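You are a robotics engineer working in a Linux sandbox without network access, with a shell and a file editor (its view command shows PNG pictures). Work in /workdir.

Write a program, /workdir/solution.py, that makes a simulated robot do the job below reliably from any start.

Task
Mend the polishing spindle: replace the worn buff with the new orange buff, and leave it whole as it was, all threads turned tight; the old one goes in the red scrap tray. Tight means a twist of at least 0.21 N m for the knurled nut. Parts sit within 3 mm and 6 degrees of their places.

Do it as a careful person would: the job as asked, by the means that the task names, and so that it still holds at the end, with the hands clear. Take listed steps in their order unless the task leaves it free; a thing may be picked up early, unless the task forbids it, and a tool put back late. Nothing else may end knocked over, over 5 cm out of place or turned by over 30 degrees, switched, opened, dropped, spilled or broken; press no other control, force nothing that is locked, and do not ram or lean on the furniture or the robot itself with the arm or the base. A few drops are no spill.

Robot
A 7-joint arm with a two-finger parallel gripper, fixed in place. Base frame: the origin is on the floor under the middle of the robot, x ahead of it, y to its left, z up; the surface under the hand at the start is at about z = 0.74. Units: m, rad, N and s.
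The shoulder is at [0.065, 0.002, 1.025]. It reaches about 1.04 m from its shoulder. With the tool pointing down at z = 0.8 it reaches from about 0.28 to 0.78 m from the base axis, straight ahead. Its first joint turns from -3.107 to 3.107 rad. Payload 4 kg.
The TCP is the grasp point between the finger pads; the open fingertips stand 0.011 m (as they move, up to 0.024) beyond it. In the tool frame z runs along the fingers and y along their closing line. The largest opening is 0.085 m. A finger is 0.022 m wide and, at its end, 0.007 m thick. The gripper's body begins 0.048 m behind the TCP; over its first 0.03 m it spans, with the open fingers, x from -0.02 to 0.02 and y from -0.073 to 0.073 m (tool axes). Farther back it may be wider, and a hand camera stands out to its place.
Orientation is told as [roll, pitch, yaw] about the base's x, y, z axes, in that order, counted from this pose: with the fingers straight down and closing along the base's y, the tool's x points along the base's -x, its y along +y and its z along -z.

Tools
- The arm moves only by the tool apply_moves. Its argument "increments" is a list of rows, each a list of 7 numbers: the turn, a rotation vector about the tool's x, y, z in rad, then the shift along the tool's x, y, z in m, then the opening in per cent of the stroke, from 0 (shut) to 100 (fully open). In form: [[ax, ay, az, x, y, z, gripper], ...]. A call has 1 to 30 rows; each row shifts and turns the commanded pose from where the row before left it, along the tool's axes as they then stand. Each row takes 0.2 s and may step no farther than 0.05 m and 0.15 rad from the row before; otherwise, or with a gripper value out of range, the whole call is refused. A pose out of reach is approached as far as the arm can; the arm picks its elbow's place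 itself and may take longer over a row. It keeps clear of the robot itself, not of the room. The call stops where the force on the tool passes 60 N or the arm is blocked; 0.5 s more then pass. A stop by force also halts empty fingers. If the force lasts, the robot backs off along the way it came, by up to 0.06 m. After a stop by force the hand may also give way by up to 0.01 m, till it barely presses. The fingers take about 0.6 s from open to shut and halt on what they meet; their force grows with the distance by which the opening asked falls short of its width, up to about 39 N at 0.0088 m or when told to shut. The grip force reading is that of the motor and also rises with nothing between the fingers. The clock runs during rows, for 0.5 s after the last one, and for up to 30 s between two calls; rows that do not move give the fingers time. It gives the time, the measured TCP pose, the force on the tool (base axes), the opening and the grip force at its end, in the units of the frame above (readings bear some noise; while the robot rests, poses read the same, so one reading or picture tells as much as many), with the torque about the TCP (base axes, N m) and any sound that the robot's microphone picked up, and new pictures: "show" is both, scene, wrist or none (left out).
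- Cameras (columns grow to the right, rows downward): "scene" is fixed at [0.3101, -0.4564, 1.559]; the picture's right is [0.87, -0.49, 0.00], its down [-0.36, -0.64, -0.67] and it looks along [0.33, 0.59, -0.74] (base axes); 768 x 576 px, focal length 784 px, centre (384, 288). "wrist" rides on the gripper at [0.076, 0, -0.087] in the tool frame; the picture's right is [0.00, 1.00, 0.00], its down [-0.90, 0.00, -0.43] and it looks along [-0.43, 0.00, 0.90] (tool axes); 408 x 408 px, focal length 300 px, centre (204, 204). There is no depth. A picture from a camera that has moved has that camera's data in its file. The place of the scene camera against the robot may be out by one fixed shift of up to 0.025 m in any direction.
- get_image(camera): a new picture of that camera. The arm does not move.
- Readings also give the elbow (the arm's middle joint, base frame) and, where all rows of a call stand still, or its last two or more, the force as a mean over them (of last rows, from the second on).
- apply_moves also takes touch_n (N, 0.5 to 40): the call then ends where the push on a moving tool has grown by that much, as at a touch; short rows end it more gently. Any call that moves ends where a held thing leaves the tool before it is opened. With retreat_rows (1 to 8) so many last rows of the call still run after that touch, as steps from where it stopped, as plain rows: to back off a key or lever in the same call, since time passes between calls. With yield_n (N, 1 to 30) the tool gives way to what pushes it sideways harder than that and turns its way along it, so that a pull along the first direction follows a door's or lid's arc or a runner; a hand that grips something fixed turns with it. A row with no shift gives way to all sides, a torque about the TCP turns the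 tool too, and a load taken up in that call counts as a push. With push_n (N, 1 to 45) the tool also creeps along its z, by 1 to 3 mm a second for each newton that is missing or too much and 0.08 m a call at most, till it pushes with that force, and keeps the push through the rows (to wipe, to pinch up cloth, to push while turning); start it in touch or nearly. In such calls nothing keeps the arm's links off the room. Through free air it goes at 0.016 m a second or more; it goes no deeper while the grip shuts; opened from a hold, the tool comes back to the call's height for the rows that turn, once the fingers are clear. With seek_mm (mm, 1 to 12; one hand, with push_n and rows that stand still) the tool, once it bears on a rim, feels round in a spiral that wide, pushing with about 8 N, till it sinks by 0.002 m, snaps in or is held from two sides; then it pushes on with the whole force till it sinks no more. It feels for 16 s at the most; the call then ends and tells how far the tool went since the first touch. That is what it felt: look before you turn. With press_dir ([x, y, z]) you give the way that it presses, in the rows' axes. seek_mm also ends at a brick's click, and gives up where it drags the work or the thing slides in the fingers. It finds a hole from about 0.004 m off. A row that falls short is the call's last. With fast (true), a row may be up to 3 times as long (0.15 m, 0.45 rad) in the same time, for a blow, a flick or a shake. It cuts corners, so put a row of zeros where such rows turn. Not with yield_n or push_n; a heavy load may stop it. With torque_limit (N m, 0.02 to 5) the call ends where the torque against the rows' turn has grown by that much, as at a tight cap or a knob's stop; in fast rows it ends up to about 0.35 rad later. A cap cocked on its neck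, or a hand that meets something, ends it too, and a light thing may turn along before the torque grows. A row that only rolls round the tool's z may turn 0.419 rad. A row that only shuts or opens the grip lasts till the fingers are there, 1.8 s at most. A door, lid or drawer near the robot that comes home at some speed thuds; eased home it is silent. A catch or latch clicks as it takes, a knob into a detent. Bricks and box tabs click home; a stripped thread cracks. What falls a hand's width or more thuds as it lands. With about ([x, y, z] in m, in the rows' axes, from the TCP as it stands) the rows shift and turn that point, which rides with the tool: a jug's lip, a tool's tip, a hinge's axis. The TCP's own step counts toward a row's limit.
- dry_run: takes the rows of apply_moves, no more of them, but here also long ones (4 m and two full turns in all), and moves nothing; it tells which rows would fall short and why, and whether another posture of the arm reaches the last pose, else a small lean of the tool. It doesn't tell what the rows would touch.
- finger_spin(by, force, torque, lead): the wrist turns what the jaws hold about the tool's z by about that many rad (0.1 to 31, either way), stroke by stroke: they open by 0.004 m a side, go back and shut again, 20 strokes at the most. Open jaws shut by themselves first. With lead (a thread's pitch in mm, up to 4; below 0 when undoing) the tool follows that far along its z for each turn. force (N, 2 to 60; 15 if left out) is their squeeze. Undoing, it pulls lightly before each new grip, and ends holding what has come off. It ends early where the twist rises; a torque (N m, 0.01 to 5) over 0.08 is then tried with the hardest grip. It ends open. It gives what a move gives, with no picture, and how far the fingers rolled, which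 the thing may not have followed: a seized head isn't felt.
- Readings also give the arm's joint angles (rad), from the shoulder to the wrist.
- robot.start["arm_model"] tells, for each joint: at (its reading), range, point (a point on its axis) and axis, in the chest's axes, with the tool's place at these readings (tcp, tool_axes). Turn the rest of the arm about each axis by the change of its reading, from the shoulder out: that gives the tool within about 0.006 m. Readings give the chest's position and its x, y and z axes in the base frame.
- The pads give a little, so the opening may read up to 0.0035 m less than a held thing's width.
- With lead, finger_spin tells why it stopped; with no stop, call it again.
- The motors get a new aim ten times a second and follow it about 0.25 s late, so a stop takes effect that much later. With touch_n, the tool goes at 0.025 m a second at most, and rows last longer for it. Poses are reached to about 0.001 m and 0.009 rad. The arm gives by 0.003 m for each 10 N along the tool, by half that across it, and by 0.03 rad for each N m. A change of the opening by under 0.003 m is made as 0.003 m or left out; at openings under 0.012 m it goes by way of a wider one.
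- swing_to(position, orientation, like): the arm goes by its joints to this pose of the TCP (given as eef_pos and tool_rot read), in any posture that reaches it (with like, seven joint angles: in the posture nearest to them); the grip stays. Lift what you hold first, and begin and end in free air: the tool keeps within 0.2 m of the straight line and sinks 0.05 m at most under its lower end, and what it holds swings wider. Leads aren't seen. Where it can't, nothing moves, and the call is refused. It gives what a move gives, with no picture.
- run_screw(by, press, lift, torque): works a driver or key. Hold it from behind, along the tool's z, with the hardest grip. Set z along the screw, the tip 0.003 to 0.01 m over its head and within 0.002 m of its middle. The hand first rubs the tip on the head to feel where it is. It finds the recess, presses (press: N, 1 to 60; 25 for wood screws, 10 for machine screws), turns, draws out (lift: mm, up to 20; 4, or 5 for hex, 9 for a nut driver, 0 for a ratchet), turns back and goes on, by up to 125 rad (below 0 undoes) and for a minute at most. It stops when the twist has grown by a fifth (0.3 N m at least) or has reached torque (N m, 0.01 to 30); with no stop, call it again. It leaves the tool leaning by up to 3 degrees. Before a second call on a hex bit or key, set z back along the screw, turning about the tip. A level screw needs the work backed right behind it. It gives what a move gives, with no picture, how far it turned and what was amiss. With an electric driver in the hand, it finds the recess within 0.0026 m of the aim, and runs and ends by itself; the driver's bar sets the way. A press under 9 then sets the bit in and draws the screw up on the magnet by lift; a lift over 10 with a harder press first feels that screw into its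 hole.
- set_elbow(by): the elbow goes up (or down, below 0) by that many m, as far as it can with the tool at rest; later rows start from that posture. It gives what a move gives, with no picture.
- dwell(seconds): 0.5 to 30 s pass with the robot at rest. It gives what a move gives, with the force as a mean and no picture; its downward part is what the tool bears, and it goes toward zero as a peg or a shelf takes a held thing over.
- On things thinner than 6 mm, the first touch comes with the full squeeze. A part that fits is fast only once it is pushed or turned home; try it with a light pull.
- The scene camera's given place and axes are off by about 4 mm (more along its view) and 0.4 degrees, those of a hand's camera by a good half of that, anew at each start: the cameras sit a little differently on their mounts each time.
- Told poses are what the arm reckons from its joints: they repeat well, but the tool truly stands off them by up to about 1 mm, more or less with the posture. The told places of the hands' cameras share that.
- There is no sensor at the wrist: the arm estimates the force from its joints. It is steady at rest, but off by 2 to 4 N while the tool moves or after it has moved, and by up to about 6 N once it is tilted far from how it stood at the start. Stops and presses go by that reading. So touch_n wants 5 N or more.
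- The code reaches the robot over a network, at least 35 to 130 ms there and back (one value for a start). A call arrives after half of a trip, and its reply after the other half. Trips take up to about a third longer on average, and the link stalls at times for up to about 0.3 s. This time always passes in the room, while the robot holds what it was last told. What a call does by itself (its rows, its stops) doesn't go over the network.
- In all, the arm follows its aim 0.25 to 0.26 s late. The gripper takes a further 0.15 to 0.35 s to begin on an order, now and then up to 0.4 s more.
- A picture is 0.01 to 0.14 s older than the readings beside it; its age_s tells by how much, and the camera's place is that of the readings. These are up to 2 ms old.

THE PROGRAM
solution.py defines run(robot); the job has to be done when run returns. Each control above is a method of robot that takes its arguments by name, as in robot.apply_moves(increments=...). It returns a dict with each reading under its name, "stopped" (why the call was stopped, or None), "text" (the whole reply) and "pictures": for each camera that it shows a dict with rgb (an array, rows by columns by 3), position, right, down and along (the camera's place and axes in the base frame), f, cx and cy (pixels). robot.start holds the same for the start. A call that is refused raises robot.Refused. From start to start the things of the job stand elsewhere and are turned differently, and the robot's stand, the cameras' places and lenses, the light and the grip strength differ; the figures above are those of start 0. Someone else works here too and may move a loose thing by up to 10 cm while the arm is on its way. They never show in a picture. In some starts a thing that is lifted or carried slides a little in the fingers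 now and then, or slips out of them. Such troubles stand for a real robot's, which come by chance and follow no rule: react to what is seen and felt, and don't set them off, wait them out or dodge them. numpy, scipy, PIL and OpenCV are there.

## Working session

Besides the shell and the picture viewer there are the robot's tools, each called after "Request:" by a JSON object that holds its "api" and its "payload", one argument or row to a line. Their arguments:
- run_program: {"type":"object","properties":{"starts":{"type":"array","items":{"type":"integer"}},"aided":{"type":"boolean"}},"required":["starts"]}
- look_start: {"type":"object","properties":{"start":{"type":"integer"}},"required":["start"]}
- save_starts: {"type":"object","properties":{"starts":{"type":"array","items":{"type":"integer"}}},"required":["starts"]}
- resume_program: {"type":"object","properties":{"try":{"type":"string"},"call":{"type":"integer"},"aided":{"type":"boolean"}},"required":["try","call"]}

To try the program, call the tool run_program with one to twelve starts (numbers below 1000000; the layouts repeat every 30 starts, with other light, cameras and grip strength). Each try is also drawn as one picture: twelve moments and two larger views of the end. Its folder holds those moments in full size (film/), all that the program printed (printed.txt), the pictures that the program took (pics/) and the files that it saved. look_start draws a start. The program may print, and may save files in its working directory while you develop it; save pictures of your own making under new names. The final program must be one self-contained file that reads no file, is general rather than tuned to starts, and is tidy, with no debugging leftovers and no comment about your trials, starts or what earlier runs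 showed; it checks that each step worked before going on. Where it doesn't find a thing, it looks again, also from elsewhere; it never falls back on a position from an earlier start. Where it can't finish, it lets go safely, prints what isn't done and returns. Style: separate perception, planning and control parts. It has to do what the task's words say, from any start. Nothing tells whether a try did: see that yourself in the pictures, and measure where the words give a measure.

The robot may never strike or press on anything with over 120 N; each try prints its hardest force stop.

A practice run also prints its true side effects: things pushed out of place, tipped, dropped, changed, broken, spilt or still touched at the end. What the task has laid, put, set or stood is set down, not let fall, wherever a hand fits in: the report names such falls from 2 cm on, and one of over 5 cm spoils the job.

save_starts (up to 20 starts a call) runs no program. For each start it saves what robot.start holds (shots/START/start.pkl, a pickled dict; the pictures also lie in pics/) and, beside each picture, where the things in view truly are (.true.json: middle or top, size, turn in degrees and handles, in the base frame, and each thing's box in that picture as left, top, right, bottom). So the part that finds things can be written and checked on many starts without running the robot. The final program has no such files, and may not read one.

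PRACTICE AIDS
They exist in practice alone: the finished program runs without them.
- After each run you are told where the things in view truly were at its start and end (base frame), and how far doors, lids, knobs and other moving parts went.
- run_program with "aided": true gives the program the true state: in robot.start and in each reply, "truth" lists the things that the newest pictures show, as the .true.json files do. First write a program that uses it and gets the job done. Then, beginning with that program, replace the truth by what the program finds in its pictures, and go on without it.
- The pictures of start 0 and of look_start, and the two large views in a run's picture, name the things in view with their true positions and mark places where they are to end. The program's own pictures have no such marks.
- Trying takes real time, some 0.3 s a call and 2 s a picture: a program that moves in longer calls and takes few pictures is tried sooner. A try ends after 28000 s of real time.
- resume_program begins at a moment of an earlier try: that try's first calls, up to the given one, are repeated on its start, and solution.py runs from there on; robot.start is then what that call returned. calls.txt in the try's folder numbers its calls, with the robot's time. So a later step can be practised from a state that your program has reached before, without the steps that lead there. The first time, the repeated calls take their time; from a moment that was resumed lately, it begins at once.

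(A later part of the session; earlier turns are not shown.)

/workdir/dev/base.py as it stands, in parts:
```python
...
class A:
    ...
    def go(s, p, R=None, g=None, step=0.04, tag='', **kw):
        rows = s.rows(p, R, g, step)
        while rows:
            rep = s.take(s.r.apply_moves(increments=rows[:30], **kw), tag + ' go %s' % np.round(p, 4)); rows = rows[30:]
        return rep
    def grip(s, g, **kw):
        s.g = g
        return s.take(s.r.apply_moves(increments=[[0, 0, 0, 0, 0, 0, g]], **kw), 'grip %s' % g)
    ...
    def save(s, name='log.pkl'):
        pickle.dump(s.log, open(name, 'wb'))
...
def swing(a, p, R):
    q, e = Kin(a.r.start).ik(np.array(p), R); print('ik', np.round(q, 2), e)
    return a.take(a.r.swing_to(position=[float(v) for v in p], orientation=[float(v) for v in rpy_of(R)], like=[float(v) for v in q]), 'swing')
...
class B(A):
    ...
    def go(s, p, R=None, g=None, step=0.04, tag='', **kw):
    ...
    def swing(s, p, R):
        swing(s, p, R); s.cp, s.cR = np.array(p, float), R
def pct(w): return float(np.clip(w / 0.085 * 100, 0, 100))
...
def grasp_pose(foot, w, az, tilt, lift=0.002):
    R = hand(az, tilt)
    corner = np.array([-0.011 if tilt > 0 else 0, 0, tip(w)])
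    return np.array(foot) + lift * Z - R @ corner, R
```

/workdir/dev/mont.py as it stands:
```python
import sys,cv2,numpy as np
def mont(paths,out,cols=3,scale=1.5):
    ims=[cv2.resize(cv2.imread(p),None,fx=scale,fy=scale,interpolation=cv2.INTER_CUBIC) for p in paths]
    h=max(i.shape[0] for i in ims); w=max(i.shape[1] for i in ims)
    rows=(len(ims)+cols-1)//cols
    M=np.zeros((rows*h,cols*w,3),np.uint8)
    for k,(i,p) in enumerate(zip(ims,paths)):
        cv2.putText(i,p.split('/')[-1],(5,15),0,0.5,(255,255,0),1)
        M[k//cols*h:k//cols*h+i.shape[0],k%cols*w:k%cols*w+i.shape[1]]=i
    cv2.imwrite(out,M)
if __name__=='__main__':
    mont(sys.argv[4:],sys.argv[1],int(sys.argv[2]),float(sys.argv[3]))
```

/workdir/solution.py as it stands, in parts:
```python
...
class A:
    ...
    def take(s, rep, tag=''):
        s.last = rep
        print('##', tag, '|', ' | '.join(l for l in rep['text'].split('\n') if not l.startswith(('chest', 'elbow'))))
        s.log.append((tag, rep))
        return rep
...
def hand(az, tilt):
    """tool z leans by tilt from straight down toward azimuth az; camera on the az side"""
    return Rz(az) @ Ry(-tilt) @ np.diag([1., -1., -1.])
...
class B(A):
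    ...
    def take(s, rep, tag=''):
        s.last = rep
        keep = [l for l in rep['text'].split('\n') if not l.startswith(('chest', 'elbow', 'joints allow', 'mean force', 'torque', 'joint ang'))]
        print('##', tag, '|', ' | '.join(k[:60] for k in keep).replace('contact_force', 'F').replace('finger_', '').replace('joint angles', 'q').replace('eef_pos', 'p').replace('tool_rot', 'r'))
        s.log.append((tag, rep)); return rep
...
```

```bash
cd /workdir && cat runs/010*/printed.txt | sed 's/| r: [^|]*//; s/| t: [^|]*//; s/| p: [^|]*//' | grep -v '^\[(' | cut -c1-150; tail -1 runs/010*/calls.txt;  python3 dev/mont.py dev/v.png 6 0.8 $(ls runs/010_start0/pics/*wrist.png | sed -n '7,36p')
```

```text
===== white
##  go [0.5932 0.0646 0.877 ] err [ 0.4 -0.7 -0.7] [0.002 0.001 0.   ] | F: [0.8, 1.2, 0.0] | gap: 0.0684 | force: 0.1
## grip 57.05882352941176 | F: [0.4, 1.7, 0.2] | gap: 0.0493 | force: 1.8
##  go [0.5932 0.0646 0.945 ] err [-0.3 -0.4 -0.4] [ 0.003  0.001 -0.001] | F: [2.1, -1.1, -1.8] | gap: 0.0493 | force: 2.3
##  go [0.5332 0.3646 0.945 ] err [-1.2 -0.1 -1.7] [-0.002  0.001 -0.001] | F: [3.6, -1.7, -0.9] | gap: 0.0493 | force: 2.1
##  go [0.5332 0.3646 0.773 ] err [-0.5 -0.2 -1.3] [-0.     0.001 -0.   ] | F: [-0.2, -0.7, 0.5] | gap: 0.0493 | force: 2.2
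##  go [0.5332 0.3646 0.764 ] err [-0.5 -0.3  0.1] [-0.    -0.    -0.001] | F: [-0.1, -1.0, 3.1] | gap: 0.0493 | force: 3.0
## grip 78.82352941176471 | F: [3.2, -0.1, 1.8] | gap: 0.0673 | force: 0.0
##  go [0.5332 0.3646 0.815 ] err [-0.5 -0.2 -1.7] [0.001 0.002 0.   ] | F: [3.0, 0.0, -0.7] | gap: 0.0673 | force: 0.1
##  go [0.5332 0.3646 0.945 ] err [-0.7  0.6 -1.7] [-0.    -0.    -0.001] | F: [1.0, 0.1, -0.7] | gap: 0.0673 | force: 0.2
===== spacer
##  go [0.5925 0.0664 0.9472] err [-1.2  0.  -2. ] [ 0.003  0.003 -0.001] | F: [2.6, -0.1, 0.0] | gap: 0.0441 | force: 0.1
##  go [0.5925 0.0664 0.8652] err [-0.3  0.9 -0.8] [ 0.001  0.002 -0.003] | F: [1.4, -1.4, -0.2] | gap: 0.0441 | force: 0.1
## grip 0 | F: [0.9, -1.4, -0.1] | gap: 0.0252 | force: 38.8
##  go [0.5925 0.0664 0.9472] err [-0.2  0.2 -0.2] [ 0.002  0.001 -0.002] | F: [-0.1, -1.8, 1.5] | gap: 0.0252 | force: 38.5
##  go [0.4225 0.3664 0.9472] err [-0.7  1.  -2.1] [-0.002 -0.001 -0.001] | F: [3.4, -0.1, -1.6] | gap: 0.0252 | force: 39.1
##  go [0.4225 0.3664 0.7752] err [-0.5  0.8 -2. ] [ 0.001 -0.001  0.001] | F: [1.5, 0.0, 0.0] | gap: 0.0252 | force: 38.5
##  go [0.4225 0.3664 0.7662] err [-0.3  0.6  0.3] [-0.001  0.001 -0.002] | F: [2.2, -0.9, 4.0] | gap: 0.0252 | force: 39.1
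## grip 51.764705882352935 | F: [2.9, -0.4, 0.0] | gap: 0.0444 | force: 0.0
##  go [0.4225 0.3664 0.8172] err [-0.7  0.3 -1.9] [-0.    -0.    -0.001] | F: [2.6, -0.8, -0.4] | gap: 0.0444 | force: 0.0
##  go [0.4225 0.3664 0.9472] err [-0.4  1.1 -2.5] [-0.002 -0.001 -0.001] | F: [3.1, -0.4, 0.4] | gap: 0.0444 | force: 0.0
===== yellow
##  go [0.5932 0.0646 0.945 ] err [-1.1  1.3 -2. ] [ 0.003  0.004 -0.001] | F: [1.0, -0.8, 1.6] | gap: 0.0673 | force: 0.1
##  go [0.5932 0.0646 0.847 ] err [-0.6  1.2 -1.7] [-0.001  0.001 -0.001] | F: [0.7, -1.2, 1.5] | gap: 0.0673 | force: 0.0
## grip 57.05882352941176 | F: [-0.2, -0.9, 2.0] | gap: 0.0487 | force: 1.9
##  go [0.5932 0.0646 0.945 ] err [-0.9  1.4 -1.1] [ 0.002  0.001 -0.001] | F: [1.7, -0.1, -0.1] | gap: 0.0487 | force: 2.0
##  go [0.5332 0.2246 0.945 ] err [-1.2  1.  -1.8] [-0.002  0.001  0.   ] | F: [1.6, -0.6, 0.4] | gap: 0.0487 | force: 1.7
##  go [0.5332 0.2246 0.773 ] err [-0.8  0.7 -0.9] [-0.001  0.001 -0.002] | F: [2.8, -1.7, -0.8] | gap: 0.0487 | force: 2.0
##  go [0.5332 0.2246 0.764 ] err [-0.5  0.9 -0.3] [-0.    -0.    -0.001] | F: [1.8, -1.5, 2.2] | gap: 0.0487 | force: 1.9
## grip 78.82352941176471 | F: [1.2, 0.1, 0.8] | gap: 0.0667 | force: 0.2
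##  go [0.5332 0.2246 0.815 ] err [-0.9  0.6 -2.3] [-0.002 -0.001 -0.001] | F: [0.8, -1.1, 0.7] | gap: 0.0667 | force: 0.1
##  go [0.5332 0.2246 0.945 ] err [-1.3  1.6 -1.8] [-0.    -0.    -0.001] | F: [2.4, 0.1, 0.8] | gap: 0.0667 | force: 0.1
===== spacer
##  go [0.5925 0.0664 0.9472] err [-1.2  1.2 -1.6] [ 0.002  0.001 -0.001] | F: [3.1, 0.9, 0.1] | gap: 0.0435 | force: 0.0
##  go [0.5925 0.0664 0.8352] err [-0.9  1.4 -2.1] [-0.    -0.    -0.001] | F: [3.0, 0.0, 1.1] | gap: 0.0435 | force: 0.0
## grip 0 | F: [2.9, 0.2, 0.8] | gap: 0.0255 | force: 38.8
##  go [0.5925 0.0664 0.9472] err [-1.5  2.1 -1.8] [ 0.001 -0.001  0.001] | F: [1.2, 0.6, -1.3] | gap: 0.0255 | force: 38.4
##  go [0.4325 0.0164 0.9472] err [-1.4  2.3 -1.4] [ 0.001 -0.001  0.001] | F: [2.8, -1.0, -0.5] | gap: 0.0255 | force: 38.5
##  go [0.4325 0.0164 0.7752] err [-0.4  2.1 -0.6] [-0.    -0.    -0.003] | F: [1.9, -0.5, 0.7] | gap: 0.0255 | force: 39.1
##  go [0.4325 0.0164 0.7662] err [-0.1  1.6 -0.4] [ 0.001 -0.001 -0.001] | F: [1.1, 0.5, 4.1] | gap: 0.0255 | force: 39.0
## grip 51.764705882352935 | F: [2.0, -1.0, 1.2] | gap: 0.0444 | force: 0.0
##  go [0.4325 0.0164 0.8172] err [-1.   1.4 -0.4] [ 0.001 -0.001 -0.001] | F: [1.9, 0.4, 0.2] | gap: 0.0444 | force: 0.1
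##  go [0.4325 0.0164 0.9472] err [-1.1  2.3 -1.2] [ 0.003 -0.002  0.002] | F: [2.2, -0.4, 0.8] | gap: 0.0444 | force: 0.2
===== worn
##  go [0.5932 0.0646 0.945 ] err [-0.9  2.7 -1.5] [ 0.001  0.002 -0.004] | F: [2.5, -0.6, 0.2] | gap: 0.0676 | force: 0.0
##  go [0.5932 0.0646 0.817 ] err [-0.8  2.5 -1.1] [ 0.002 -0.001 -0.001] | F: [1.1, 0.2, 0.0] | gap: 0.0673 | force: 0.0
## grip 57.05882352941176 | F: [-0.4, -0.9, 1.2] | gap: 0.0487 | force: 1.6
##  go [0.5932 0.0646 0.945 ] err [  -1.4    2.  -117.2] [ 0.002 -0.001 -0.001] | F: [1.8, 1.6, -1.2] | gap: 0.0487 | force: 1.2 | stopped in row 1: t
112 417.1 s apply_moves
```

View /workdir/dev/v.png

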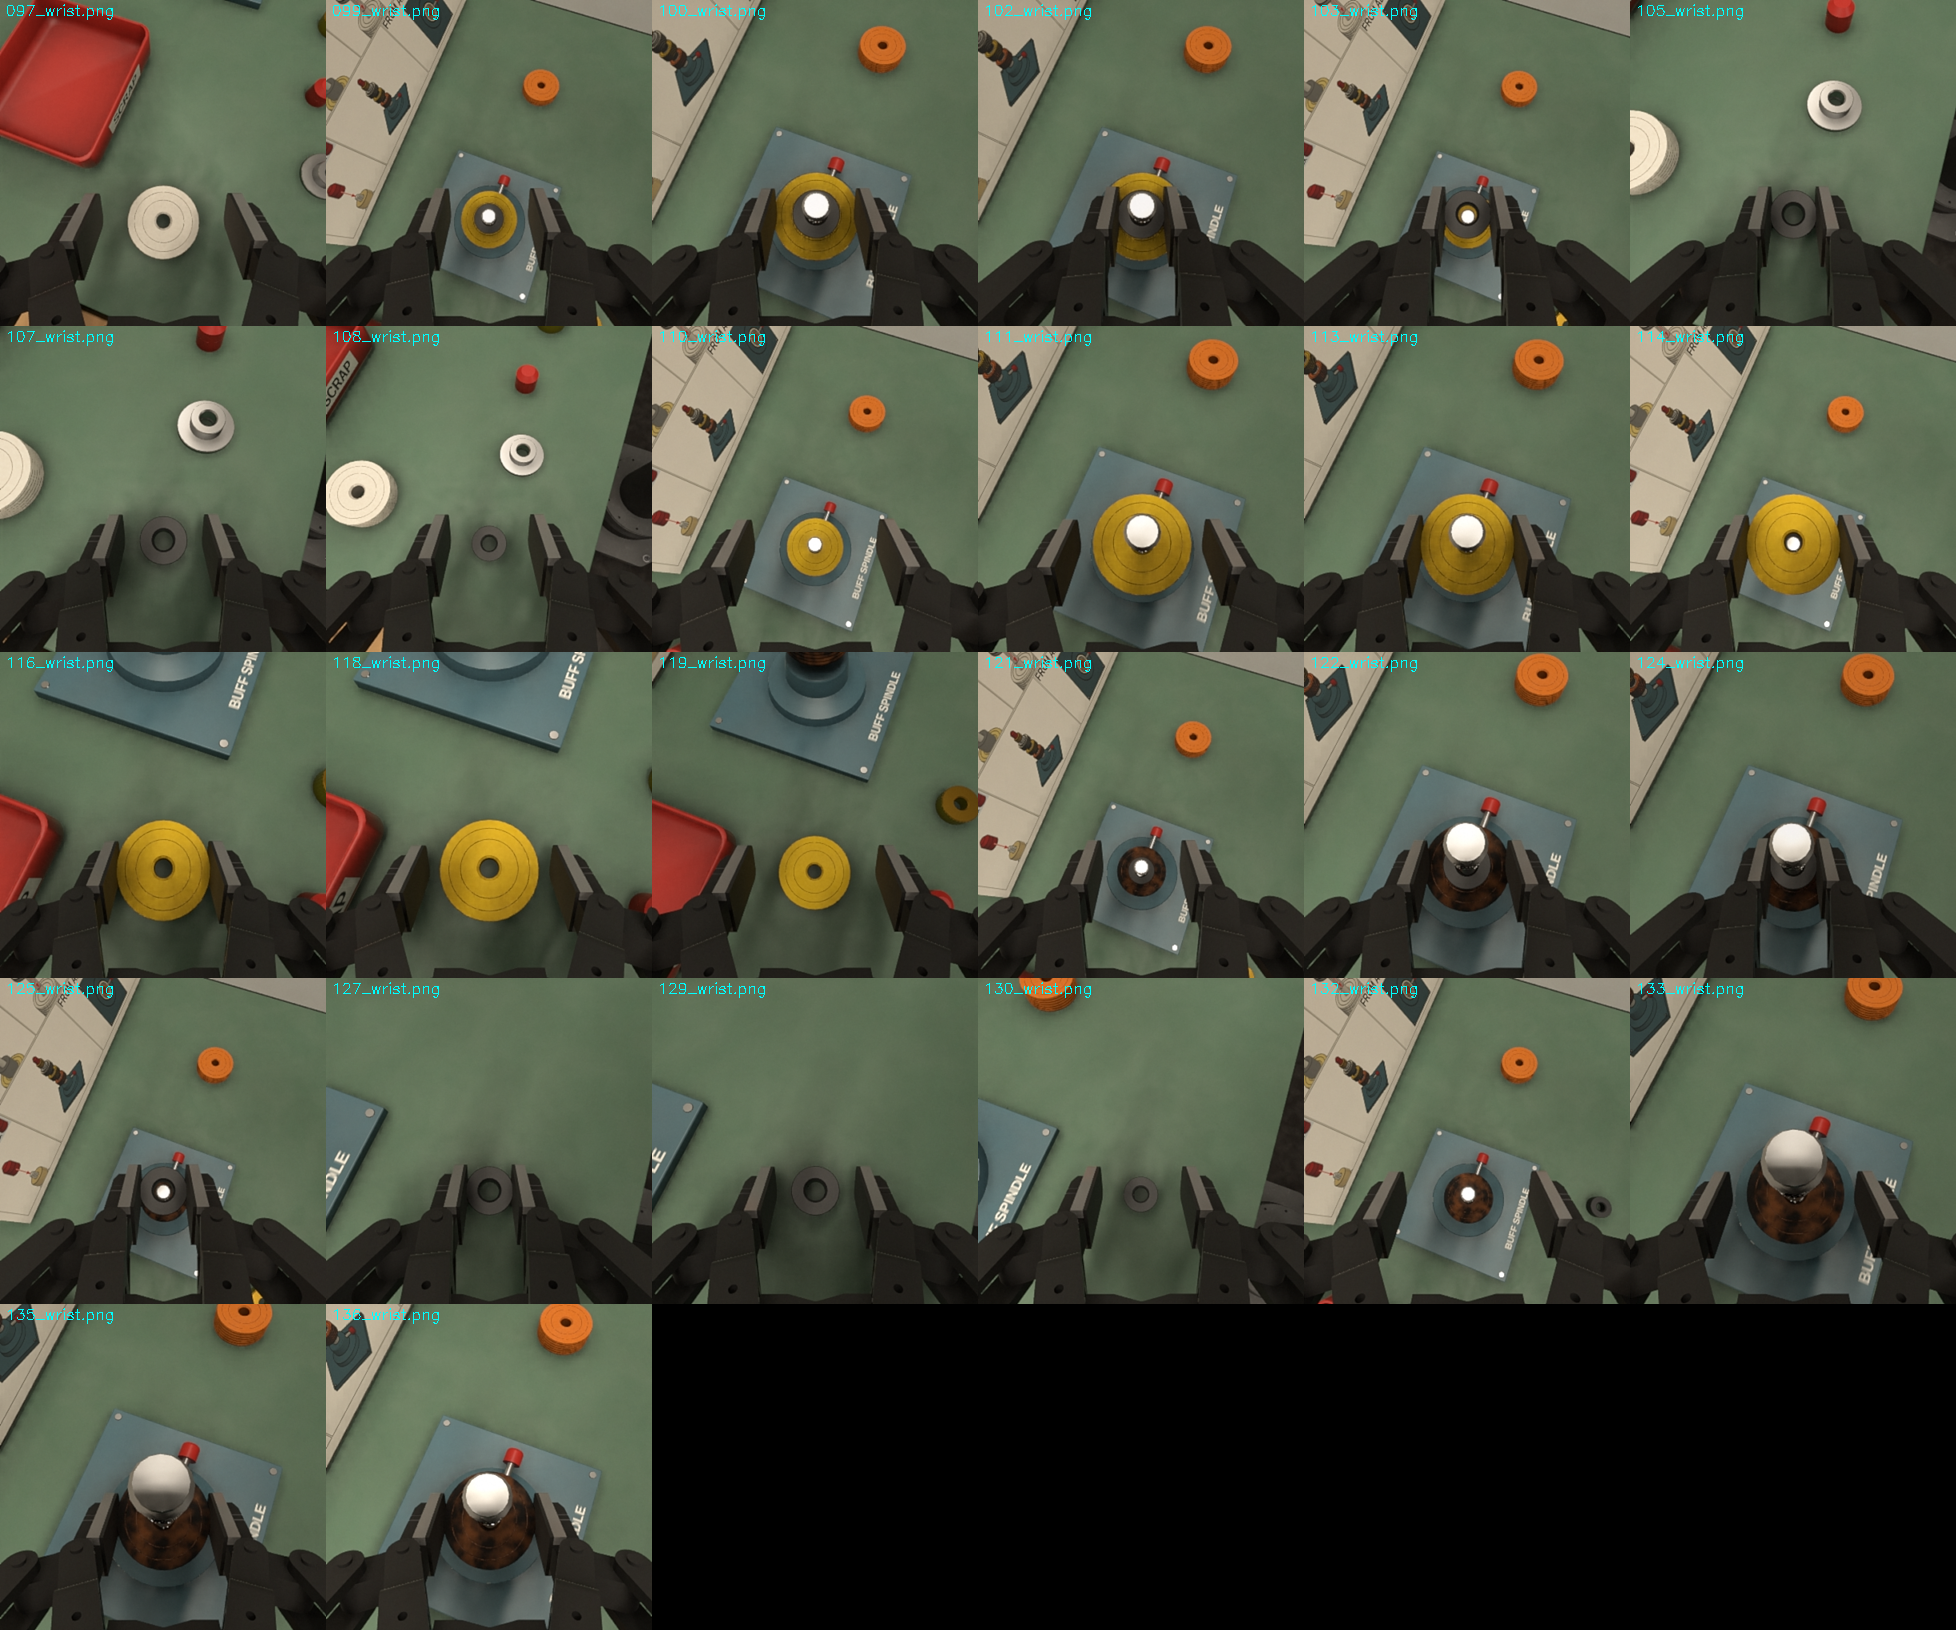

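```bash
cd /workdir && cat >> dev/base.py <<'EOF'
def fine(a, p, R=None, tol=0.0004, **kw):
    for k in range(4):
        a.cp = a.cp + 0.6 * (a.p - a.cp)
        a.go(p, R)
        if np.linalg.norm(a.p - p) < tol: break
    if kw: a.go(a.cp, **kw)
EOF
cat dev/base.py > solution.py; cat >> solution.py <<'EOF'
def run(robot):
    robot.start['arm_model'] = pickle.load(open('/workdir/shots/0/start.pkl', 'rb'))['arm_model']
    a = B(robot); a.g = 80
    c = np.array([0.595, 0.06, 0])
    az, T = -1.2, 0.70
    def tr(): print([(t['name'][:6], t['centre'], t['tilt']) for t in a.last['truth'] if 'centre' in t and t['name'] not in ('leaflet', 'scrap tray')])
    def g(w): return pct(0.0485) if w > 0.04 else 0
    p, R = grasp_pose(c + 0.792 * Z, 0.049, az, T)
    top, _ = grasp_pose(c + 0.92 * Z, 0.049, az, T)
    fine(a, p, R); a.grip(g(0.049))
    a.go(top, step=0.01); 
    q, _ = grasp_pose(c + [0.06, 0.22, 0.744], 0.049, az, T)
    a.go(q * [1, 1, 0] + top[2] * Z, show='wrist'); a.go(q + 0.008 * Z, show='wrist'); a.go(q - 0.001 * Z, touch_n=6, step=0.002)
    a.grip(pct(0.062), show='wrist'); a.go(q * [1, 1, 0] + 0.96 * Z, show='wrist'); tr()
    parts = [('new', 0.792, 0.049, 0, [0.593, -0.147], 0.9), ('spacer', 0.808, 0.026, 0, [0.436, 0.011], az), ('yellow', 0.822, 0.049, 0, [0.536, 0.22], az),
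             ('spacer', 0.838, 0.026, 0, [0.426, 0.361], az), ('white', 0.852, 0.049, 0, [0.535, 0.361], az), ('flange', 0.872, 0.022, 0.004, [0.426, 0.28], az),
             ('nut', 0.890, 0.03, 0, [0.446, 0.13], az)]
    for name, z, w, drop, d, az2 in parts:
        print('=====', name)
        q, R2 = grasp_pose([*d, 0.74 + drop], w, az2, T)
        if az2 != az: a.swing(q * [1, 1, 0] + 1.05 * Z, R2)
        a.go(q * [1, 1, 0] + 0.96 * Z, R2, g=pct(w + 0.018)); a.go(q + 0.04 * Z, show='wrist'); fine(a, q)
        a.grip(g(w), show='wrist')
        a.go(q * [1, 1, 0] + 0.96 * Z)
        p, R = grasp_pose(c + z * Z, w, az, T)
        top, _ = grasp_pose(c + 0.908 * Z, w, az, T)
        if az2 != az: a.go(q * [1, 1, 0] + 1.05 * Z); a.swing(top * [1, 1, 0] + 1.05 * Z, R)
        a.go(top * [1, 1, 0] + 0.96 * Z, R)
        a.go(top); fine(a, top, show='wrist'); tr()
        a.go(top - 0.016 * Z, step=0.002, touch_n=6, show='wrist')
        if a.last['stopped']: a.save(); return
        if name != 'nut':
            a.go(p, touch_n=6, step=0.004, show='wrist')
            if a.p[2] > p[2] + 0.003: a.save(); return
        else: a.go(p - 0.002 * Z, touch_n=6, step=0.002, show='wrist')
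        a.grip(pct(w + 0.018), show='wrist'); tr()
        a.go(top * [1, 1, 0] + 0.96 * Z)
    a.save()
EOF
```

```text
(no output)
```

Request:
{"api": "resume_program", "payload": {
  "try": "010_start0",
  "call": 110,
  "aided": true
}}

```text
start 0: the program crashed; ended at 455 s after 22 calls; force stops 0; side effects: buff new is still touched; picture: runs/011_start0/film.png
truly, at the start (base frame, m): new orange buff middle [0.593, -0.147, 0.748], turned 118.0 degrees; yellow buff middle [0.595, 0.06, 0.83], turned -90.0 degrees; white buff middle [0.595, 0.06, 0.86], turned -90.0 degrees; steel flange middle [0.595, 0.06, 0.874], turned -90.0 degrees; knurled nut middle [0.595, 0.06, 0.887], turned -90.0 degrees; red tip cap middle [0.595, 0.06, 0.905], turned -90.0 degrees; worn buff middle [0.595, 0.06, 0.8], turned -90.0 degrees; red scrap tray top [0.655, 0.28, 0.744], turned -90.0 degrees
truly, at the end (base frame, m): new orange buff middle [0.594, -0.147, 1.032], turned 119.0 degrees; black spacer middle [0.436, 0.011, 0.747], turned -89.0 degrees; yellow buff middle [0.536, 0.22, 0.748], turned -89.0 degrees; white buff middle [0.535, 0.361, 0.748], turned -90.0 degrees; steel flange middle [0.426, 0.28, 0.746], turned -89.0 degrees; knurled nut middle [0.446, 0.13, 0.746], turned 78.0 degrees; red tip cap middle [0.446, 0.211, 0.749], turned -90.0 degrees; worn buff middle [0.655, 0.28, 0.752], turned -86.0 degrees; red scrap tray top [0.655, 0.28, 0.744], turned -90.0 degrees; leaflet middle [0.848, -0.055, 0.873], turned -87.0 degrees
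99 -0.1509  0.765 ] err [-0.3 -0.5 -0.2] [ 0.002 -0.001  0.001] | t: 446.7 | p: [0.5896, -0.1514, 0.7648] | r: [0.0, 0.702, -2.241] | F: [0.6, 1.7, -0.9] | gap: 0.0667 | force: 0.1
##  go [ 0.5899 -0.1509  0.765 ] err [-0.4 -0.3  0. ] [ 0.    -0.     0.001] | t: 447.4 | p: [0.5895, -0.1512, 0.765] | r: [0.0, 0.7, -2.241] | F: [0.5, 1.8, -1.3] | gap: 0.0667 | force: 0.0
##  go [ 0.5899 -0.1509  0.765 ] err [0.2 0.7 0.3] [ 0.    -0.     0.001] | t: 448.2 | p: [0.5901, -0.1502, 0.7653] | r: [0.0, 0.7, -2.241] | F: [1.1, 0.8, -0.5] | gap: 0.0667 | force: 0.0
##  go [ 0.5899 -0.1509  0.765 ] err [ 0.5 -0.7  0.1] [ 0.    -0.     0.001] | t: 448.9 | p: [0.5904, -0.1516, 0.7651] | r: [0.0, 0.7, -2.241] | F: [0.5, 1.7, -0.9] | gap: 0.0667 | force: 0.1
## grip 57.05882352941176 | t: 451.4 | p: [0.5908, -0.1507, 0.7653] | r: [-0.002, 0.7, -2.243] | F: [-0.4, 2.5, -2.3] | gap: 0.0493 | force: 1.8
##  go [ 0.5899 -0.1509  0.96  ] err [-0.3 -0.3 -0.8] [ 0.001  0.001 -0.   ] | t: 453.7 | p: [0.5896, -0.1512, 0.9592] | r: [-0.002, 0.7, -2.243] | F: [1.1, 0.5, -2.4] | gap: 0.0493 | force: 1.3
##  go [ 0.5899 -0.1509  1.05  ] err [-0.2 -0.2 -0.7] [-0.002  0.004 -0.   ] | t: 454.9 | p: [0.5897, -0.1511, 1.0493] | r: [-0.002, 0.696, -2.243] | F: [1.7, 0.5, -1.7] | gap: 0.0493 | force: 1.9
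ik [ 0.5   0.56  0.    1.31  0.7   1.42 -1.86] 7.112761081092058e-16
Traceback (most recent call last):
  File "solution.py", line 147, in run
    if az2 != az: a.go(q * [1, 1, 0] + 1.05 * Z); a.swing(top * [1, 1, 0] + 1.05 * Z, R)
                                                  ~~~~~~~^^^^^^^^^^^^^^^^^^^^^^^^^^^^^^^
  File "solution.py", line 108, in swing
    swing(s, p, R); s.cp, s.cR = np.array(p, float), R
    ~~~~~^^^^^^^^^
  File "solution.py", line 73, in swing
    return a.take(a.r.swing_to(position=[float(v) for v in p], orientation=[float(v) for v in rpy_of(R)], like=[float(v) for v in q]), 'swing')
                  ~~~~~~~~~~~~^^^^^^^^^^^^^^^^^^^^^^^^^^^^^^^^^^^^^^^^^^^^^^^^^^^^^^^^^^^^^^^^^^^^^^^^^^^^^^^^^^^^^^^^^^^^^^^^^^^^^^^
Refused: it found no way there; nothing moved
```

```bash
cd /workdir && cat runs/011*/printed.txt | sed 's/| r: [^|]*//; s/| t: [^|]*//; s/| p: [^|]*//; s/\] \[[^]]*\] |/] |/' | grep -v '^\[(' | cut -c1-130 | tail -n +1 | awk 'NR<400' | grep -v 'go .*0\.96 ' | head -90; tail -1 runs/011*/calls.txt
```

```text
##  go [0.5932 0.0646 0.817 ] err [ 0.6  0.1 -0.4] | F: [2.5, 0.1, 1.2] | gap: 0.0673 | force: 0.1
##  go [0.5932 0.0646 0.817 ] err [ 0.6  0.2 -0.3] | F: [2.6, 0.1, 1.1] | gap: 0.0673 | force: 0.0
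##  go [0.5932 0.0646 0.817 ] err [ 0.  -0.7  0.8] | F: [1.8, 1.6, -1.2] | gap: 0.0673 | force: 0.0
##  go [0.5932 0.0646 0.817 ] err [-1.1 -0.3 -0.2] | F: [3.1, -0.2, -0.4] | gap: 0.0673 | force: 0.0
## grip 57.05882352941176 | F: [2.1, 0.7, -0.7] | gap: 0.0487 | force: 1.6
##  go [0.5932 0.0646 0.945 ] err [-0.7  1.1 -0.6] | F: [0.6, 0.2, 0.1] | gap: 0.0487 | force: 1.7
##  go [0.6532 0.2846 0.945 ] err [-0.6  1.2 -2.7] | F: [2.2, -0.2, -0.4] | gap: 0.0487 | force: 1.7
##  go [0.6532 0.2846 0.777 ] err [-1.1  0.8 -1.6] | F: [1.9, -1.8, 0.8] | gap: 0.0487 | force: 1.3
##  go [0.6532 0.2846 0.768 ] err [-0.7  0.7 -0.9] | F: [3.2, -1.2, 4.1] | gap: 0.0487 | force: 1.8 | stopped in row 5: the held t
## grip 72.94117647058823 | F: [2.7, -1.2, 1.7] | gap: 0.0621 | force: 0.0
===== new
ik [-0.65  0.53 -0.    1.37 -0.73  1.31  1.77] 9.929503678175741e-16
## swing | F: [0.8, 0.9, -2.2] | gap: 0.0621 | force: 0.0
##  go [ 0.5899 -0.1509  0.805 ] err [-0.   0.2  0. ] | F: [1.3, 1.5, -0.5] | gap: 0.0667 | force: 0.0
##  go [ 0.5899 -0.1509  0.765 ] err [-0.3 -0.5 -0.2] | F: [0.6, 1.7, -0.9] | gap: 0.0667 | force: 0.1
##  go [ 0.5899 -0.1509  0.765 ] err [-0.4 -0.3  0. ] | F: [0.5, 1.8, -1.3] | gap: 0.0667 | force: 0.0
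##  go [ 0.5899 -0.1509  0.765 ] err [0.2 0.7 0.3] | F: [1.1, 0.8, -0.5] | gap: 0.0667 | force: 0.0
##  go [ 0.5899 -0.1509  0.765 ] err [ 0.5 -0.7  0.1] | F: [0.5, 1.7, -0.9] | gap: 0.0667 | force: 0.1
## grip 57.05882352941176 | F: [-0.4, 2.5, -2.3] | gap: 0.0493 | force: 1.8
##  go [ 0.5899 -0.1509  1.05  ] err [-0.2 -0.2 -0.7] | F: [1.7, 0.5, -1.7] | gap: 0.0493 | force: 1.9
ik [ 0.5   0.56  0.    1.31  0.7   1.42 -1.86] 7.112761081092058e-16
Traceback (most recent call last):
  File "solution.py", line 147, in run
    if az2 != az: a.go(q * [1, 1, 0] + 1.05 * Z); a.swing(top * [1, 1, 0] + 1.05 * Z, R)
                                                  ~~~~~~~^^^^^^^^^^^^^^^^^^^^^^^^^^^^^^^
  File "solution.py", line 108, in swing
    swing(s, p, R); s.cp, s.cR = np.array(p, float), R
    ~~~~~^^^^^^^^^
  File "solution.py", line 73, in swing
    return a.take(a.r.swing_to(position=[float(v) for v in p], orientation=[float(v) for v in rpy_of(R)], like=[float(v) for v in 
                  ~~~~~~~~~~~~^^^^^^^^^^^^^^^^^^^^^^^^^^^^^^^^^^^^^^^^^^^^^^^^^^^^^^^^^^^^^^^^^^^^^^^^^^^^^^^^^^^^^^^^^^^^^^^^^^^^
Refused: it found no way there; nothing moved
131 454.9 s apply_moves
```

```bash
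cd /workdir && python3 - <<'EOF'
s=open('solution.py').read()
s=s.replace("""    p, R = grasp_pose(c + 0.792 * Z, 0.049, az, T)
    top, _ = grasp_pose(c + 0.92 * Z, 0.049, az, T)
    fine(a, p, R); a.grip(g(0.049))
    a.go(top, step=0.01); 
    q, _ = grasp_pose(c + [0.06, 0.22, 0.744], 0.049, az, T)
    a.go(q * [1, 1, 0] + top[2] * Z, show='wrist'); a.go(q + 0.008 * Z, show='wrist'); a.go(q - 0.001 * Z, touch_n=6, step=0.002)
    a.grip(pct(0.062), show='wrist'); a.go(q * [1, 1, 0] + 0.96 * Z, show='wrist'); tr()
""","    a.g = g(0.049)\n")
s=s.replace("""        if az2 != az: a.swing(q * [1, 1, 0] + 1.05 * Z, R2)
        a.go(q * [1, 1, 0] + 0.96 * Z, R2, g=pct(w + 0.018)); a.go(q + 0.04 * Z, show='wrist'); fine(a, q)
        a.grip(g(w), show='wrist')
        a.go(q * [1, 1, 0] + 0.96 * Z)
""","""        if name != 'new':
            a.go(q * [1, 1, 0] + 0.96 * Z, R2, g=pct(w + 0.018)); a.go(q + 0.04 * Z, show='wrist'); fine(a, q, tol=0.0008)
            a.grip(g(w), show='wrist')
            a.go(q * [1, 1, 0] + 0.96 * Z)
""")
s=s.replace("if az2 != az: a.go(q * [1, 1, 0] + 1.05 * Z); a.swing(top * [1, 1, 0] + 1.05 * Z, R)","if az2 != az: a.go(a.cp, hand(0, 0.1)); a.go(top * [1, 1, 0] + 1.0 * Z, R); print(a.last['joint angles']); a.take(robot.set_elbow(by=0.2)); print(a.last['joint angles'])")
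open('solution.py','w').write(s)
EOF
```

```text
(no output)
```

Request:
{"api": "resume_program", "payload": {
  "try": "011_start0",
  "call": 131,
  "aided": true
}}

```text
start 0: the program ran to its end; ended at 471 s after 11 calls; force stops 0; side effects: buff new is still touched; picture: runs/012_start0/film.png
truly, at the start (base frame, m): new orange buff middle [0.593, -0.147, 0.748], turned 118.0 degrees; yellow buff middle [0.595, 0.06, 0.83], turned -90.0 degrees; white buff middle [0.595, 0.06, 0.86], turned -90.0 degrees; steel flange middle [0.595, 0.06, 0.874], turned -90.0 degrees; knurled nut middle [0.595, 0.06, 0.887], turned -90.0 degrees; red tip cap middle [0.595, 0.06, 0.905], turned -90.0 degrees; worn buff middle [0.595, 0.06, 0.8], turned -90.0 degrees; red scrap tray top [0.655, 0.28, 0.744], turned -90.0 degrees
truly, at the end (base frame, m): new orange buff middle [0.595, 0.06, 0.9], turned 5.0 degrees; black spacer middle [0.436, 0.011, 0.747], turned -89.0 degrees; yellow buff middle [0.536, 0.22, 0.748], turned -89.0 degrees; black spacer middle [0.426, 0.361, 0.747], turned -86.0 degrees; white buff middle [0.535, 0.361, 0.748], turned -90.0 degrees; steel flange middle [0.426, 0.28, 0.746], turned -89.0 degrees; knurled nut middle [0.446, 0.13, 0.746], turned 78.0 degrees; red tip cap middle [0.446, 0.211, 0.749], turned -90.0 degrees; worn buff middle [0.655, 0.28, 0.752], turned -86.0 degrees; red scrap tray top [0.655, 0.28, 0.744], turned -90.0 degrees; scrap tray middle [0.655, 0.28, 0.754], turned -90.0 degrees; leaflet middle [0.848, -0.055, 0.873], turned -87.0 degrees
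t: 457.0 | p: [0.5897, -0.1524, 1.0503] | r: [-0.002, 0.106, 3.14] | F: [2.6, -1.4, -0.6] | gap: 0.0493 | force: 1.8
##  go [0.5932 0.0646 1.    ] err [ 0.   0.8 -0.9] [ 0.003 -0.003  0.004] | t: 459.7 | p: [0.5932, 0.0654, 0.9991] | r: [-0.005, 0.698, 1.942] | F: [1.3, -1.9, 0.4] | gap: 0.0493 | force: 2.0
[1.089, 0.827, 1.15, 1.436, -0.063, 1.11, -1.344]
##  | t: 461.8 | p: [0.5941, 0.0646, 1.0] | r: [-0.007, 0.7, 1.941] | F: [2.5, 0.9, -0.9] | gap: 0.0493 | force: 2.5 | out of reach, approached as far as the arm can: row 1
[0.789, 0.635, 0.504, 1.419, 0.443, 1.18, -1.747]
##  go [0.5932 0.0646 0.96  ] err [ 1.1  0.4 -0.5] [ 0.002 -0.005  0.004] | t: 462.9 | p: [0.5943, 0.065, 0.9595] | r: [-0.007, 0.7, 1.941] | F: [2.5, -0.6, 0.1] | gap: 0.0493 | force: 2.4
##  go [0.5932 0.0646 0.933 ] err [1.  0.1 1. ] [ 0.004 -0.004  0.004] | t: 464.4 | p: [0.5942, 0.0647, 0.934] | r: [-0.007, 0.698, 1.941] | F: [2.5, -0.6, 0.6] | gap: 0.0493 | force: 1.7
##  go [0.5932 0.0646 0.933 ] err [ 0.   1.  -0.1] [ 0.002 -0.005  0.004] | t: 465.1 | p: [0.5932, 0.0656, 0.9329] | r: [-0.007, 0.7, 1.941] | F: [1.1, -0.5, 1.9] | gap: 0.0493 | force: 2.1
##  go [0.5932 0.0646 0.933 ] err [ 0.4 -0.7 -0.6] [ 0.002 -0.005  0.004] | t: 465.9 | p: [0.5936, 0.0639, 0.9324] | r: [-0.007, 0.7, 1.941] | F: [2.3, 0.3, 0.5] | gap: 0.0493 | force: 2.3
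##  go [0.5932 0.0646 0.933 ] err [0.  0.9 1. ] [ 0.004 -0.004  0.004] | t: 466.7 | p: [0.5932, 0.0655, 0.934] | r: [-0.007, 0.698, 1.941] | F: [2.5, 0.7, 1.1] | gap: 0.0493 | force: 2.2
##  go [0.5932 0.0646 0.933 ] err [-0.6 -0.1 -0.3] [ 0.002 -0.005  0.004] | t: 467.4 | p: [0.5926, 0.0645, 0.9327] | r: [-0.007, 0.7, 1.941] | F: [2.8, 1.5, -0.3] | gap: 0.0493 | force: 2.4
##  go [0.5932 0.0646 0.933 ] err [-0.5 -0.  -0.2] [ 0.004 -0.004  0.004] | t: 468.2 | p: [0.5927, 0.0646, 0.9328] | r: [-0.007, 0.698, 1.941] | F: [2.7, 1.4, -0.6] | gap: 0.0493 | force: 2.0
[('new or', [0.596, 0.058, 0.915], 0), ('black ', [0.436, 0.011, 0.747], 0), ('yellow', [0.536, 0.22, 0.748], 0), ('black ', [0.426, 0.361, 0.747], 0), ('white ', [0.535, 0.361, 0.748], 0), ('steel ', [0.426, 0.28, 0.746], 0), ('knurle', [0.446, 0.13, 0.746], 0), ('red ti', [0.446, 0.211, 0.749], 0), ('worn b', [0.655, 0.28, 0.752], 0)]
##  go [0.5932 0.0646 0.917 ] err [ 0.1 -0.9  0.3] [ 0.003 -0.005  0.004] | t: 470.6 | p: [0.5933, 0.0637, 0.9173] | r: [-0.007, 0.699, 1.941] | F: [3.1, 0.4, 1.9] | gap: 0.0487 | force: 0.7 | stopped in row 9: the held thing left the tool; the commande
```

```bash
cd /workdir && cat runs/012*/printed.txt | sed 's/| r: [^|]*//; s/| t: [^|]*//; s/| p: [^|]*//; s/\] \[[^]]*\] |/] |/; s/go \[[^ ]* *[^ ]* *[^ ]* /go /' | grep -v '^\[(' | cut -c1-120 | grep -v 'go .*0\.96 ' | head -100; tail -1 runs/012*/calls.txt
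```

```text
===== new
##  go  1.0496] err [ 0.  -1.   0.7] | F: [2.6, -1.4, -0.6] | gap: 0.0493 | force: 1.8
##  go    ] err [ 0.   0.8 -0.9] | F: [1.3, -1.9, 0.4] | gap: 0.0493 | force: 2.0
[1.089, 0.827, 1.15, 1.436, -0.063, 1.11, -1.344]
##  | F: [2.5, 0.9, -0.9] | gap: 0.0493 | force: 2.5 | out of reach, approached as far as the arm can: row 1
[0.789, 0.635, 0.504, 1.419, 0.443, 1.18, -1.747]
##  go  ] err [ 1.1  0.4 -0.5] | F: [2.5, -0.6, 0.1] | gap: 0.0493 | force: 2.4
##  go ] err [1.  0.1 1. ] | F: [2.5, -0.6, 0.6] | gap: 0.0493 | force: 1.7
##  go ] err [ 0.   1.  -0.1] | F: [1.1, -0.5, 1.9] | gap: 0.0493 | force: 2.1
##  go ] err [ 0.4 -0.7 -0.6] | F: [2.3, 0.3, 0.5] | gap: 0.0493 | force: 2.3
##  go ] err [0.  0.9 1. ] | F: [2.5, 0.7, 1.1] | gap: 0.0493 | force: 2.2
##  go ] err [-0.6 -0.1 -0.3] | F: [2.8, 1.5, -0.3] | gap: 0.0493 | force: 2.4
##  go ] err [-0.5 -0.  -0.2] | F: [2.7, 1.4, -0.6] | gap: 0.0493 | force: 2.0
##  go ] err [ 0.1 -0.9  0.3] | F: [3.1, 0.4, 1.9] | gap: 0.0487 | force: 0.7 | stopped in row 9: the held thing left th
142 470.6 s apply_moves
```

```bash
cd /workdir && cat dev/base.py > solution.py; cat >> solution.py <<'EOF'
def run(robot):
    robot.start['arm_model'] = pickle.load(open('/workdir/shots/0/start.pkl', 'rb'))['arm_model']
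    a = B(robot); a.g = pct(0.0485)
    c = np.array([0.595, 0.06, 0])
    az, T = -1.2, 0.70
    def tr(): print([(t['name'][:6], t['centre'], t['tilt']) for t in a.last['truth'] if 'centre' in t and t['name'] not in ('leaflet', 'scrap tray') and t['centre'][2] > 0.78])
    parts = [('new', 0.792, 0.049, 0, [0.593, -0.147], 0.9), ('spacer', 0.808, 0.026, 0, [0.436, 0.011], az), ('yellow', 0.822, 0.049, 0, [0.536, 0.22], az),
             ('spacer', 0.838, 0.026, 0, [0.426, 0.361], az), ('white', 0.852, 0.049, 0, [0.535, 0.361], az), ('flange', 0.872, 0.022, 0.004, [0.426, 0.28], az),
             ('nut', 0.890, 0.03, 0, [0.446, 0.13], az)]
    for name, z, w, drop, d, az2 in parts:
        print('=====', name)
        p, R = grasp_pose(c + z * Z, w, az, T)
        top, _ = grasp_pose(c + 0.908 * Z, w, az, T)
        if name != 'new':
            q, R2 = grasp_pose([*d, 0.74 + drop], w, az2, T)
            a.go(q * [1, 1, 0] + 0.96 * Z, R2, g=pct(w + 0.018)); a.go(q + 0.04 * Z, show='wrist'); fine(a, q, tol=0.0008)
            a.grip(pct(0.044) if w > 0.04 else 0, show='wrist')
            a.go(q * [1, 1, 0] + 0.96 * Z)
            if name == 'yellow':
                for ww in (0.041, 0.038, 0.034, 0.044): a.grip(pct(ww))
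            a.go(top * [1, 1, 0] + 0.96 * Z, R)
            if w > 0.04: a.grip(pct(0.049))
            a.go(top); fine(a, top, tol=0.0008, show='wrist'); tr()
            a.go(top - 0.016 * Z, step=0.002, touch_n=6, show='wrist')
            if a.last['stopped'] and 'left' not in a.last['stopped']: a.save(); return
        if name != 'nut':
            for k in range(3):
                a.go(p, touch_n=6, step=0.004, show='wrist')
                if a.p[2] < p[2] + 0.003: break
            else: a.save(); return
        else: a.go(p - 0.002 * Z, touch_n=6, step=0.002, show='wrist')
        a.grip(pct(w + 0.018), show='wrist'); tr()
        a.go(top * [1, 1, 0] + 0.96 * Z)
    a.save()
EOF
```

```text
(no output)
```

Request:
{"api": "resume_program", "payload": {
  "try": "012_start0",
  "call": 142,
  "aided": true
}}

```text
start 0: the program ran to its end; ended at 543 s after 48 calls; force stops 0; side effects: buff spacer is still touched; picture: runs/013_start0/film.png
truly, at the start (base frame, m): new orange buff middle [0.593, -0.147, 0.748], turned 118.0 degrees; yellow buff middle [0.595, 0.06, 0.83], turned -90.0 degrees; white buff middle [0.595, 0.06, 0.86], turned -90.0 degrees; steel flange middle [0.595, 0.06, 0.874], turned -90.0 degrees; knurled nut middle [0.595, 0.06, 0.887], turned -90.0 degrees; red tip cap middle [0.595, 0.06, 0.905], turned -90.0 degrees; worn buff middle [0.595, 0.06, 0.8], turned -90.0 degrees; red scrap tray top [0.655, 0.28, 0.744], turned -90.0 degrees
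truly, at the end (base frame, m): new orange buff middle [0.595, 0.06, 0.8], turned 5.0 degrees; black spacer middle [0.595, 0.06, 0.815], turned -88.0 degrees; yellow buff middle [0.536, 0.22, 0.748], turned -79.0 degrees; black spacer middle [0.596, 0.059, 0.909], turned -85.0 degrees; white buff middle [0.535, 0.361, 0.748], turned -90.0 degrees; steel flange middle [0.426, 0.28, 0.746], turned -89.0 degrees; knurled nut middle [0.446, 0.13, 0.746], turned 78.0 degrees; red tip cap middle [0.446, 0.211, 0.749], turned -90.0 degrees; worn buff middle [0.655, 0.28, 0.752], turned -86.0 degrees; scrap tray middle [0.655, 0.28, 0.754], turned -90.0 degrees; leaflet middle [0.848, -0.055, 0.873], turned -87.0 degrees
0.0, 0.7, 1.937] | F: [1.6, -0.4, 1.2] | gap: 0.0496 | force: 0.0
## grip 78.82352941176471 | t: 526.4 | p: [0.5933, 0.0642, 0.8465] | r: [0.0, 0.7, 1.937] | F: [1.4, -0.3, 1.2] | gap: 0.0676 | force: 0.1
[('new or', [0.595, 0.06, 0.8], 0), ('black ', [0.595, 0.06, 0.815], 0)]
##  go [0.5932 0.0646 0.96  ] err [-0.1 -0.9 -0.4] [ 0.002 -0.001 -0.003] | t: 527.7 | p: [0.5931, 0.0637, 0.9596] | r: [-0.002, 0.698, 1.937] | F: [0.5, -1.4, 0.7] | gap: 0.0676 | force: 0.2
===== spacer
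##  go [0.4235 0.3674 0.96  ] err [ 0.5 -0.6 -0.3] [-0.002 -0.003 -0.003] | t: 530.0 | p: [0.424, 0.3668, 0.9597] | r: [-0.002, 0.703, 1.937] | F: [2.4, -1.2, -0.2] | gap: 0.0444 | force: 0.0
##  go [0.4235 0.3674 0.8072] err [ 0.3 -0.9 -0.9] [-0.003 -0.001 -0.006] | t: 531.4 | p: [0.4238, 0.3665, 0.8063] | r: [0.0, 0.703, 1.936] | F: [1.0, 0.1, 1.9] | gap: 0.0444 | force: 0.0
##  go [0.4235 0.3674 0.7672] err [-0.   0.3  0.6] [-0.    -0.002 -0.004] | t: 532.2 | p: [0.4235, 0.3677, 0.7678] | r: [-0.002, 0.701, 1.936] | F: [1.3, 0.2, 0.0] | gap: 0.0444 | force: 0.1
## grip 0 | t: 533.3 | p: [0.4231, 0.3675, 0.7674] | r: [0.0, 0.701, 1.937] | F: [2.9, -0.9, 0.3] | gap: 0.0252 | force: 39.0
##  go [0.4235 0.3674 0.96  ] err [-0.  -0.5  1.2] [-0.    -0.    -0.003] | t: 534.9 | p: [0.4235, 0.3669, 0.9612] | r: [0.0, 0.7, 1.939] | F: [3.7, -0.3, -0.7] | gap: 0.0252 | force: 39.0
##  go [0.5925 0.0664 0.96  ] err [-0.5  1.  -0.9] [ 0.001  0.002 -0.002] | t: 538.0 | p: [0.592, 0.0674, 0.9591] | r: [0.002, 0.698, 1.941] | F: [2.9, 0.3, -0.4] | gap: 0.0252 | force: 38.9
##  go [0.5925 0.0664 0.9352] err [ 0.5  0.3 -0.3] [ 0.003  0.002 -0.001] | t: 539.5 | p: [0.593, 0.0667, 0.9349] | r: [0.001, 0.696, 1.941] | F: [2.2, -1.1, 0.0] | gap: 0.0252 | force: 39.0
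##  go [0.5925 0.0664 0.9352] err [ 0.4  0.3 -0.6] [ 0.001  0.002 -0.002] | t: 540.3 | p: [0.5929, 0.0667, 0.9346] | r: [0.002, 0.698, 1.941] | F: [2.0, -1.2, 0.1] | gap: 0.0252 | force: 39.2
##  go [0.5925 0.0664 0.9352] err [ 0.4  0.3 -0.6] [ 0.001  0.002 -0.002] | t: 541.0 | p: [0.5929, 0.0667, 0.9346] | r: [0.002, 0.698, 1.941] | F: [2.0, -1.2, 0.1] | gap: 0.0252 | force: 38.9
[('new or', [0.595, 0.06, 0.8], 0), ('black ', [0.595, 0.06, 0.815], 0), ('black ', [0.596, 0.06, 0.914], 0)]
##  go [0.5925 0.0664 0.9192] err [ 0.2  0.2 10. ] [ 0.003  0.004 -0.003] | t: 542.9 | p: [0.5927, 0.0666, 0.9292] | r: [0.003, 0.696, 1.941] | F: [3.2, -1.7, 1.7] | gap: 0.0252 | force: 38.6 | stopped in row 7: the force on the tool changed by as much a
```

```bash
cd /workdir && cat runs/013*/printed.txt | sed 's/| r: [^|]*//; s/| t: [^|]*//; s/| p: [^|]*//; s/\] \[[^]]*\] |/] |/; s/go \[[^ ]* *[^ ]* */go /' | cut -c1-150 | grep -v 'go .*0\.96 ' | grep -E 'grip|====|stopped|^\[' | sed -E 's/^\[.*(\([^(]*\))\]$/\1/'; tail -1 runs/013*/calls.txt
```

```text
===== new
##  go 0.817 ] err [-0.3  0.2 36.4] | F: [1.1, -0.9, -0.4] | gap: 0.0487 | force: 1.1 | stopped in row 19: the force on the tool changed by as much 
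##  go 0.817 ] err [-0.5 -0.4 18.9] | F: [1.1, -1.2, 1.0] | gap: 0.0487 | force: 1.6 | stopped in row 7: the force on the tool changed by as much a
## grip 78.82352941176471 | F: [3.7, 1.3, 0.2] | gap: 0.0667 | force: 0.1
('new or', [0.595, 0.06, 0.8], 0)
===== spacer
## grip 0 | F: [2.9, 0.2, 1.0] | gap: 0.0255 | force: 39.1
('black ', [0.596, 0.06, 0.915], 0)
## grip 51.764705882352935 | F: [2.1, -1.1, 1.0] | gap: 0.0444 | force: 0.1
('black ', [0.595, 0.06, 0.815], 0)
===== yellow
## grip 51.764705882352935 | F: [1.3, -1.1, 0.7] | gap: 0.0461 | force: 5.7
## grip 48.23529411764706 | F: [3.0, -0.5, -0.1] | gap: 0.0435 | force: 9.6
## grip 44.705882352941174 | F: [2.9, -0.6, -0.2] | gap: 0.0423 | force: 13.4
## grip 40.0 | F: [3.0, -0.4, -0.1] | gap: 0.0403 | force: 22.7
## grip 51.764705882352935 | F: [2.9, -0.6, 0.1] | gap: 0.0444 | force: 0.1 | heard: thud
## grip 57.647058823529406 | F: [2.1, 0.5, -0.2] | gap: 0.0496 | force: 0.0
('black ', [0.595, 0.06, 0.815], 0)
## grip 78.82352941176471 | F: [1.4, -0.3, 1.2] | gap: 0.0676 | force: 0.1
('black ', [0.595, 0.06, 0.815], 0)
===== spacer
## grip 0 | F: [2.9, -0.9, 0.3] | gap: 0.0252 | force: 39.0
('black ', [0.596, 0.06, 0.914], 0)
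##  go 0.9192] err [ 0.2  0.2 10. ] | F: [3.2, -1.7, 1.7] | gap: 0.0252 | force: 38.6 | stopped in row 7: the force on the tool changed by as much a
190 542.9 s apply_moves
```

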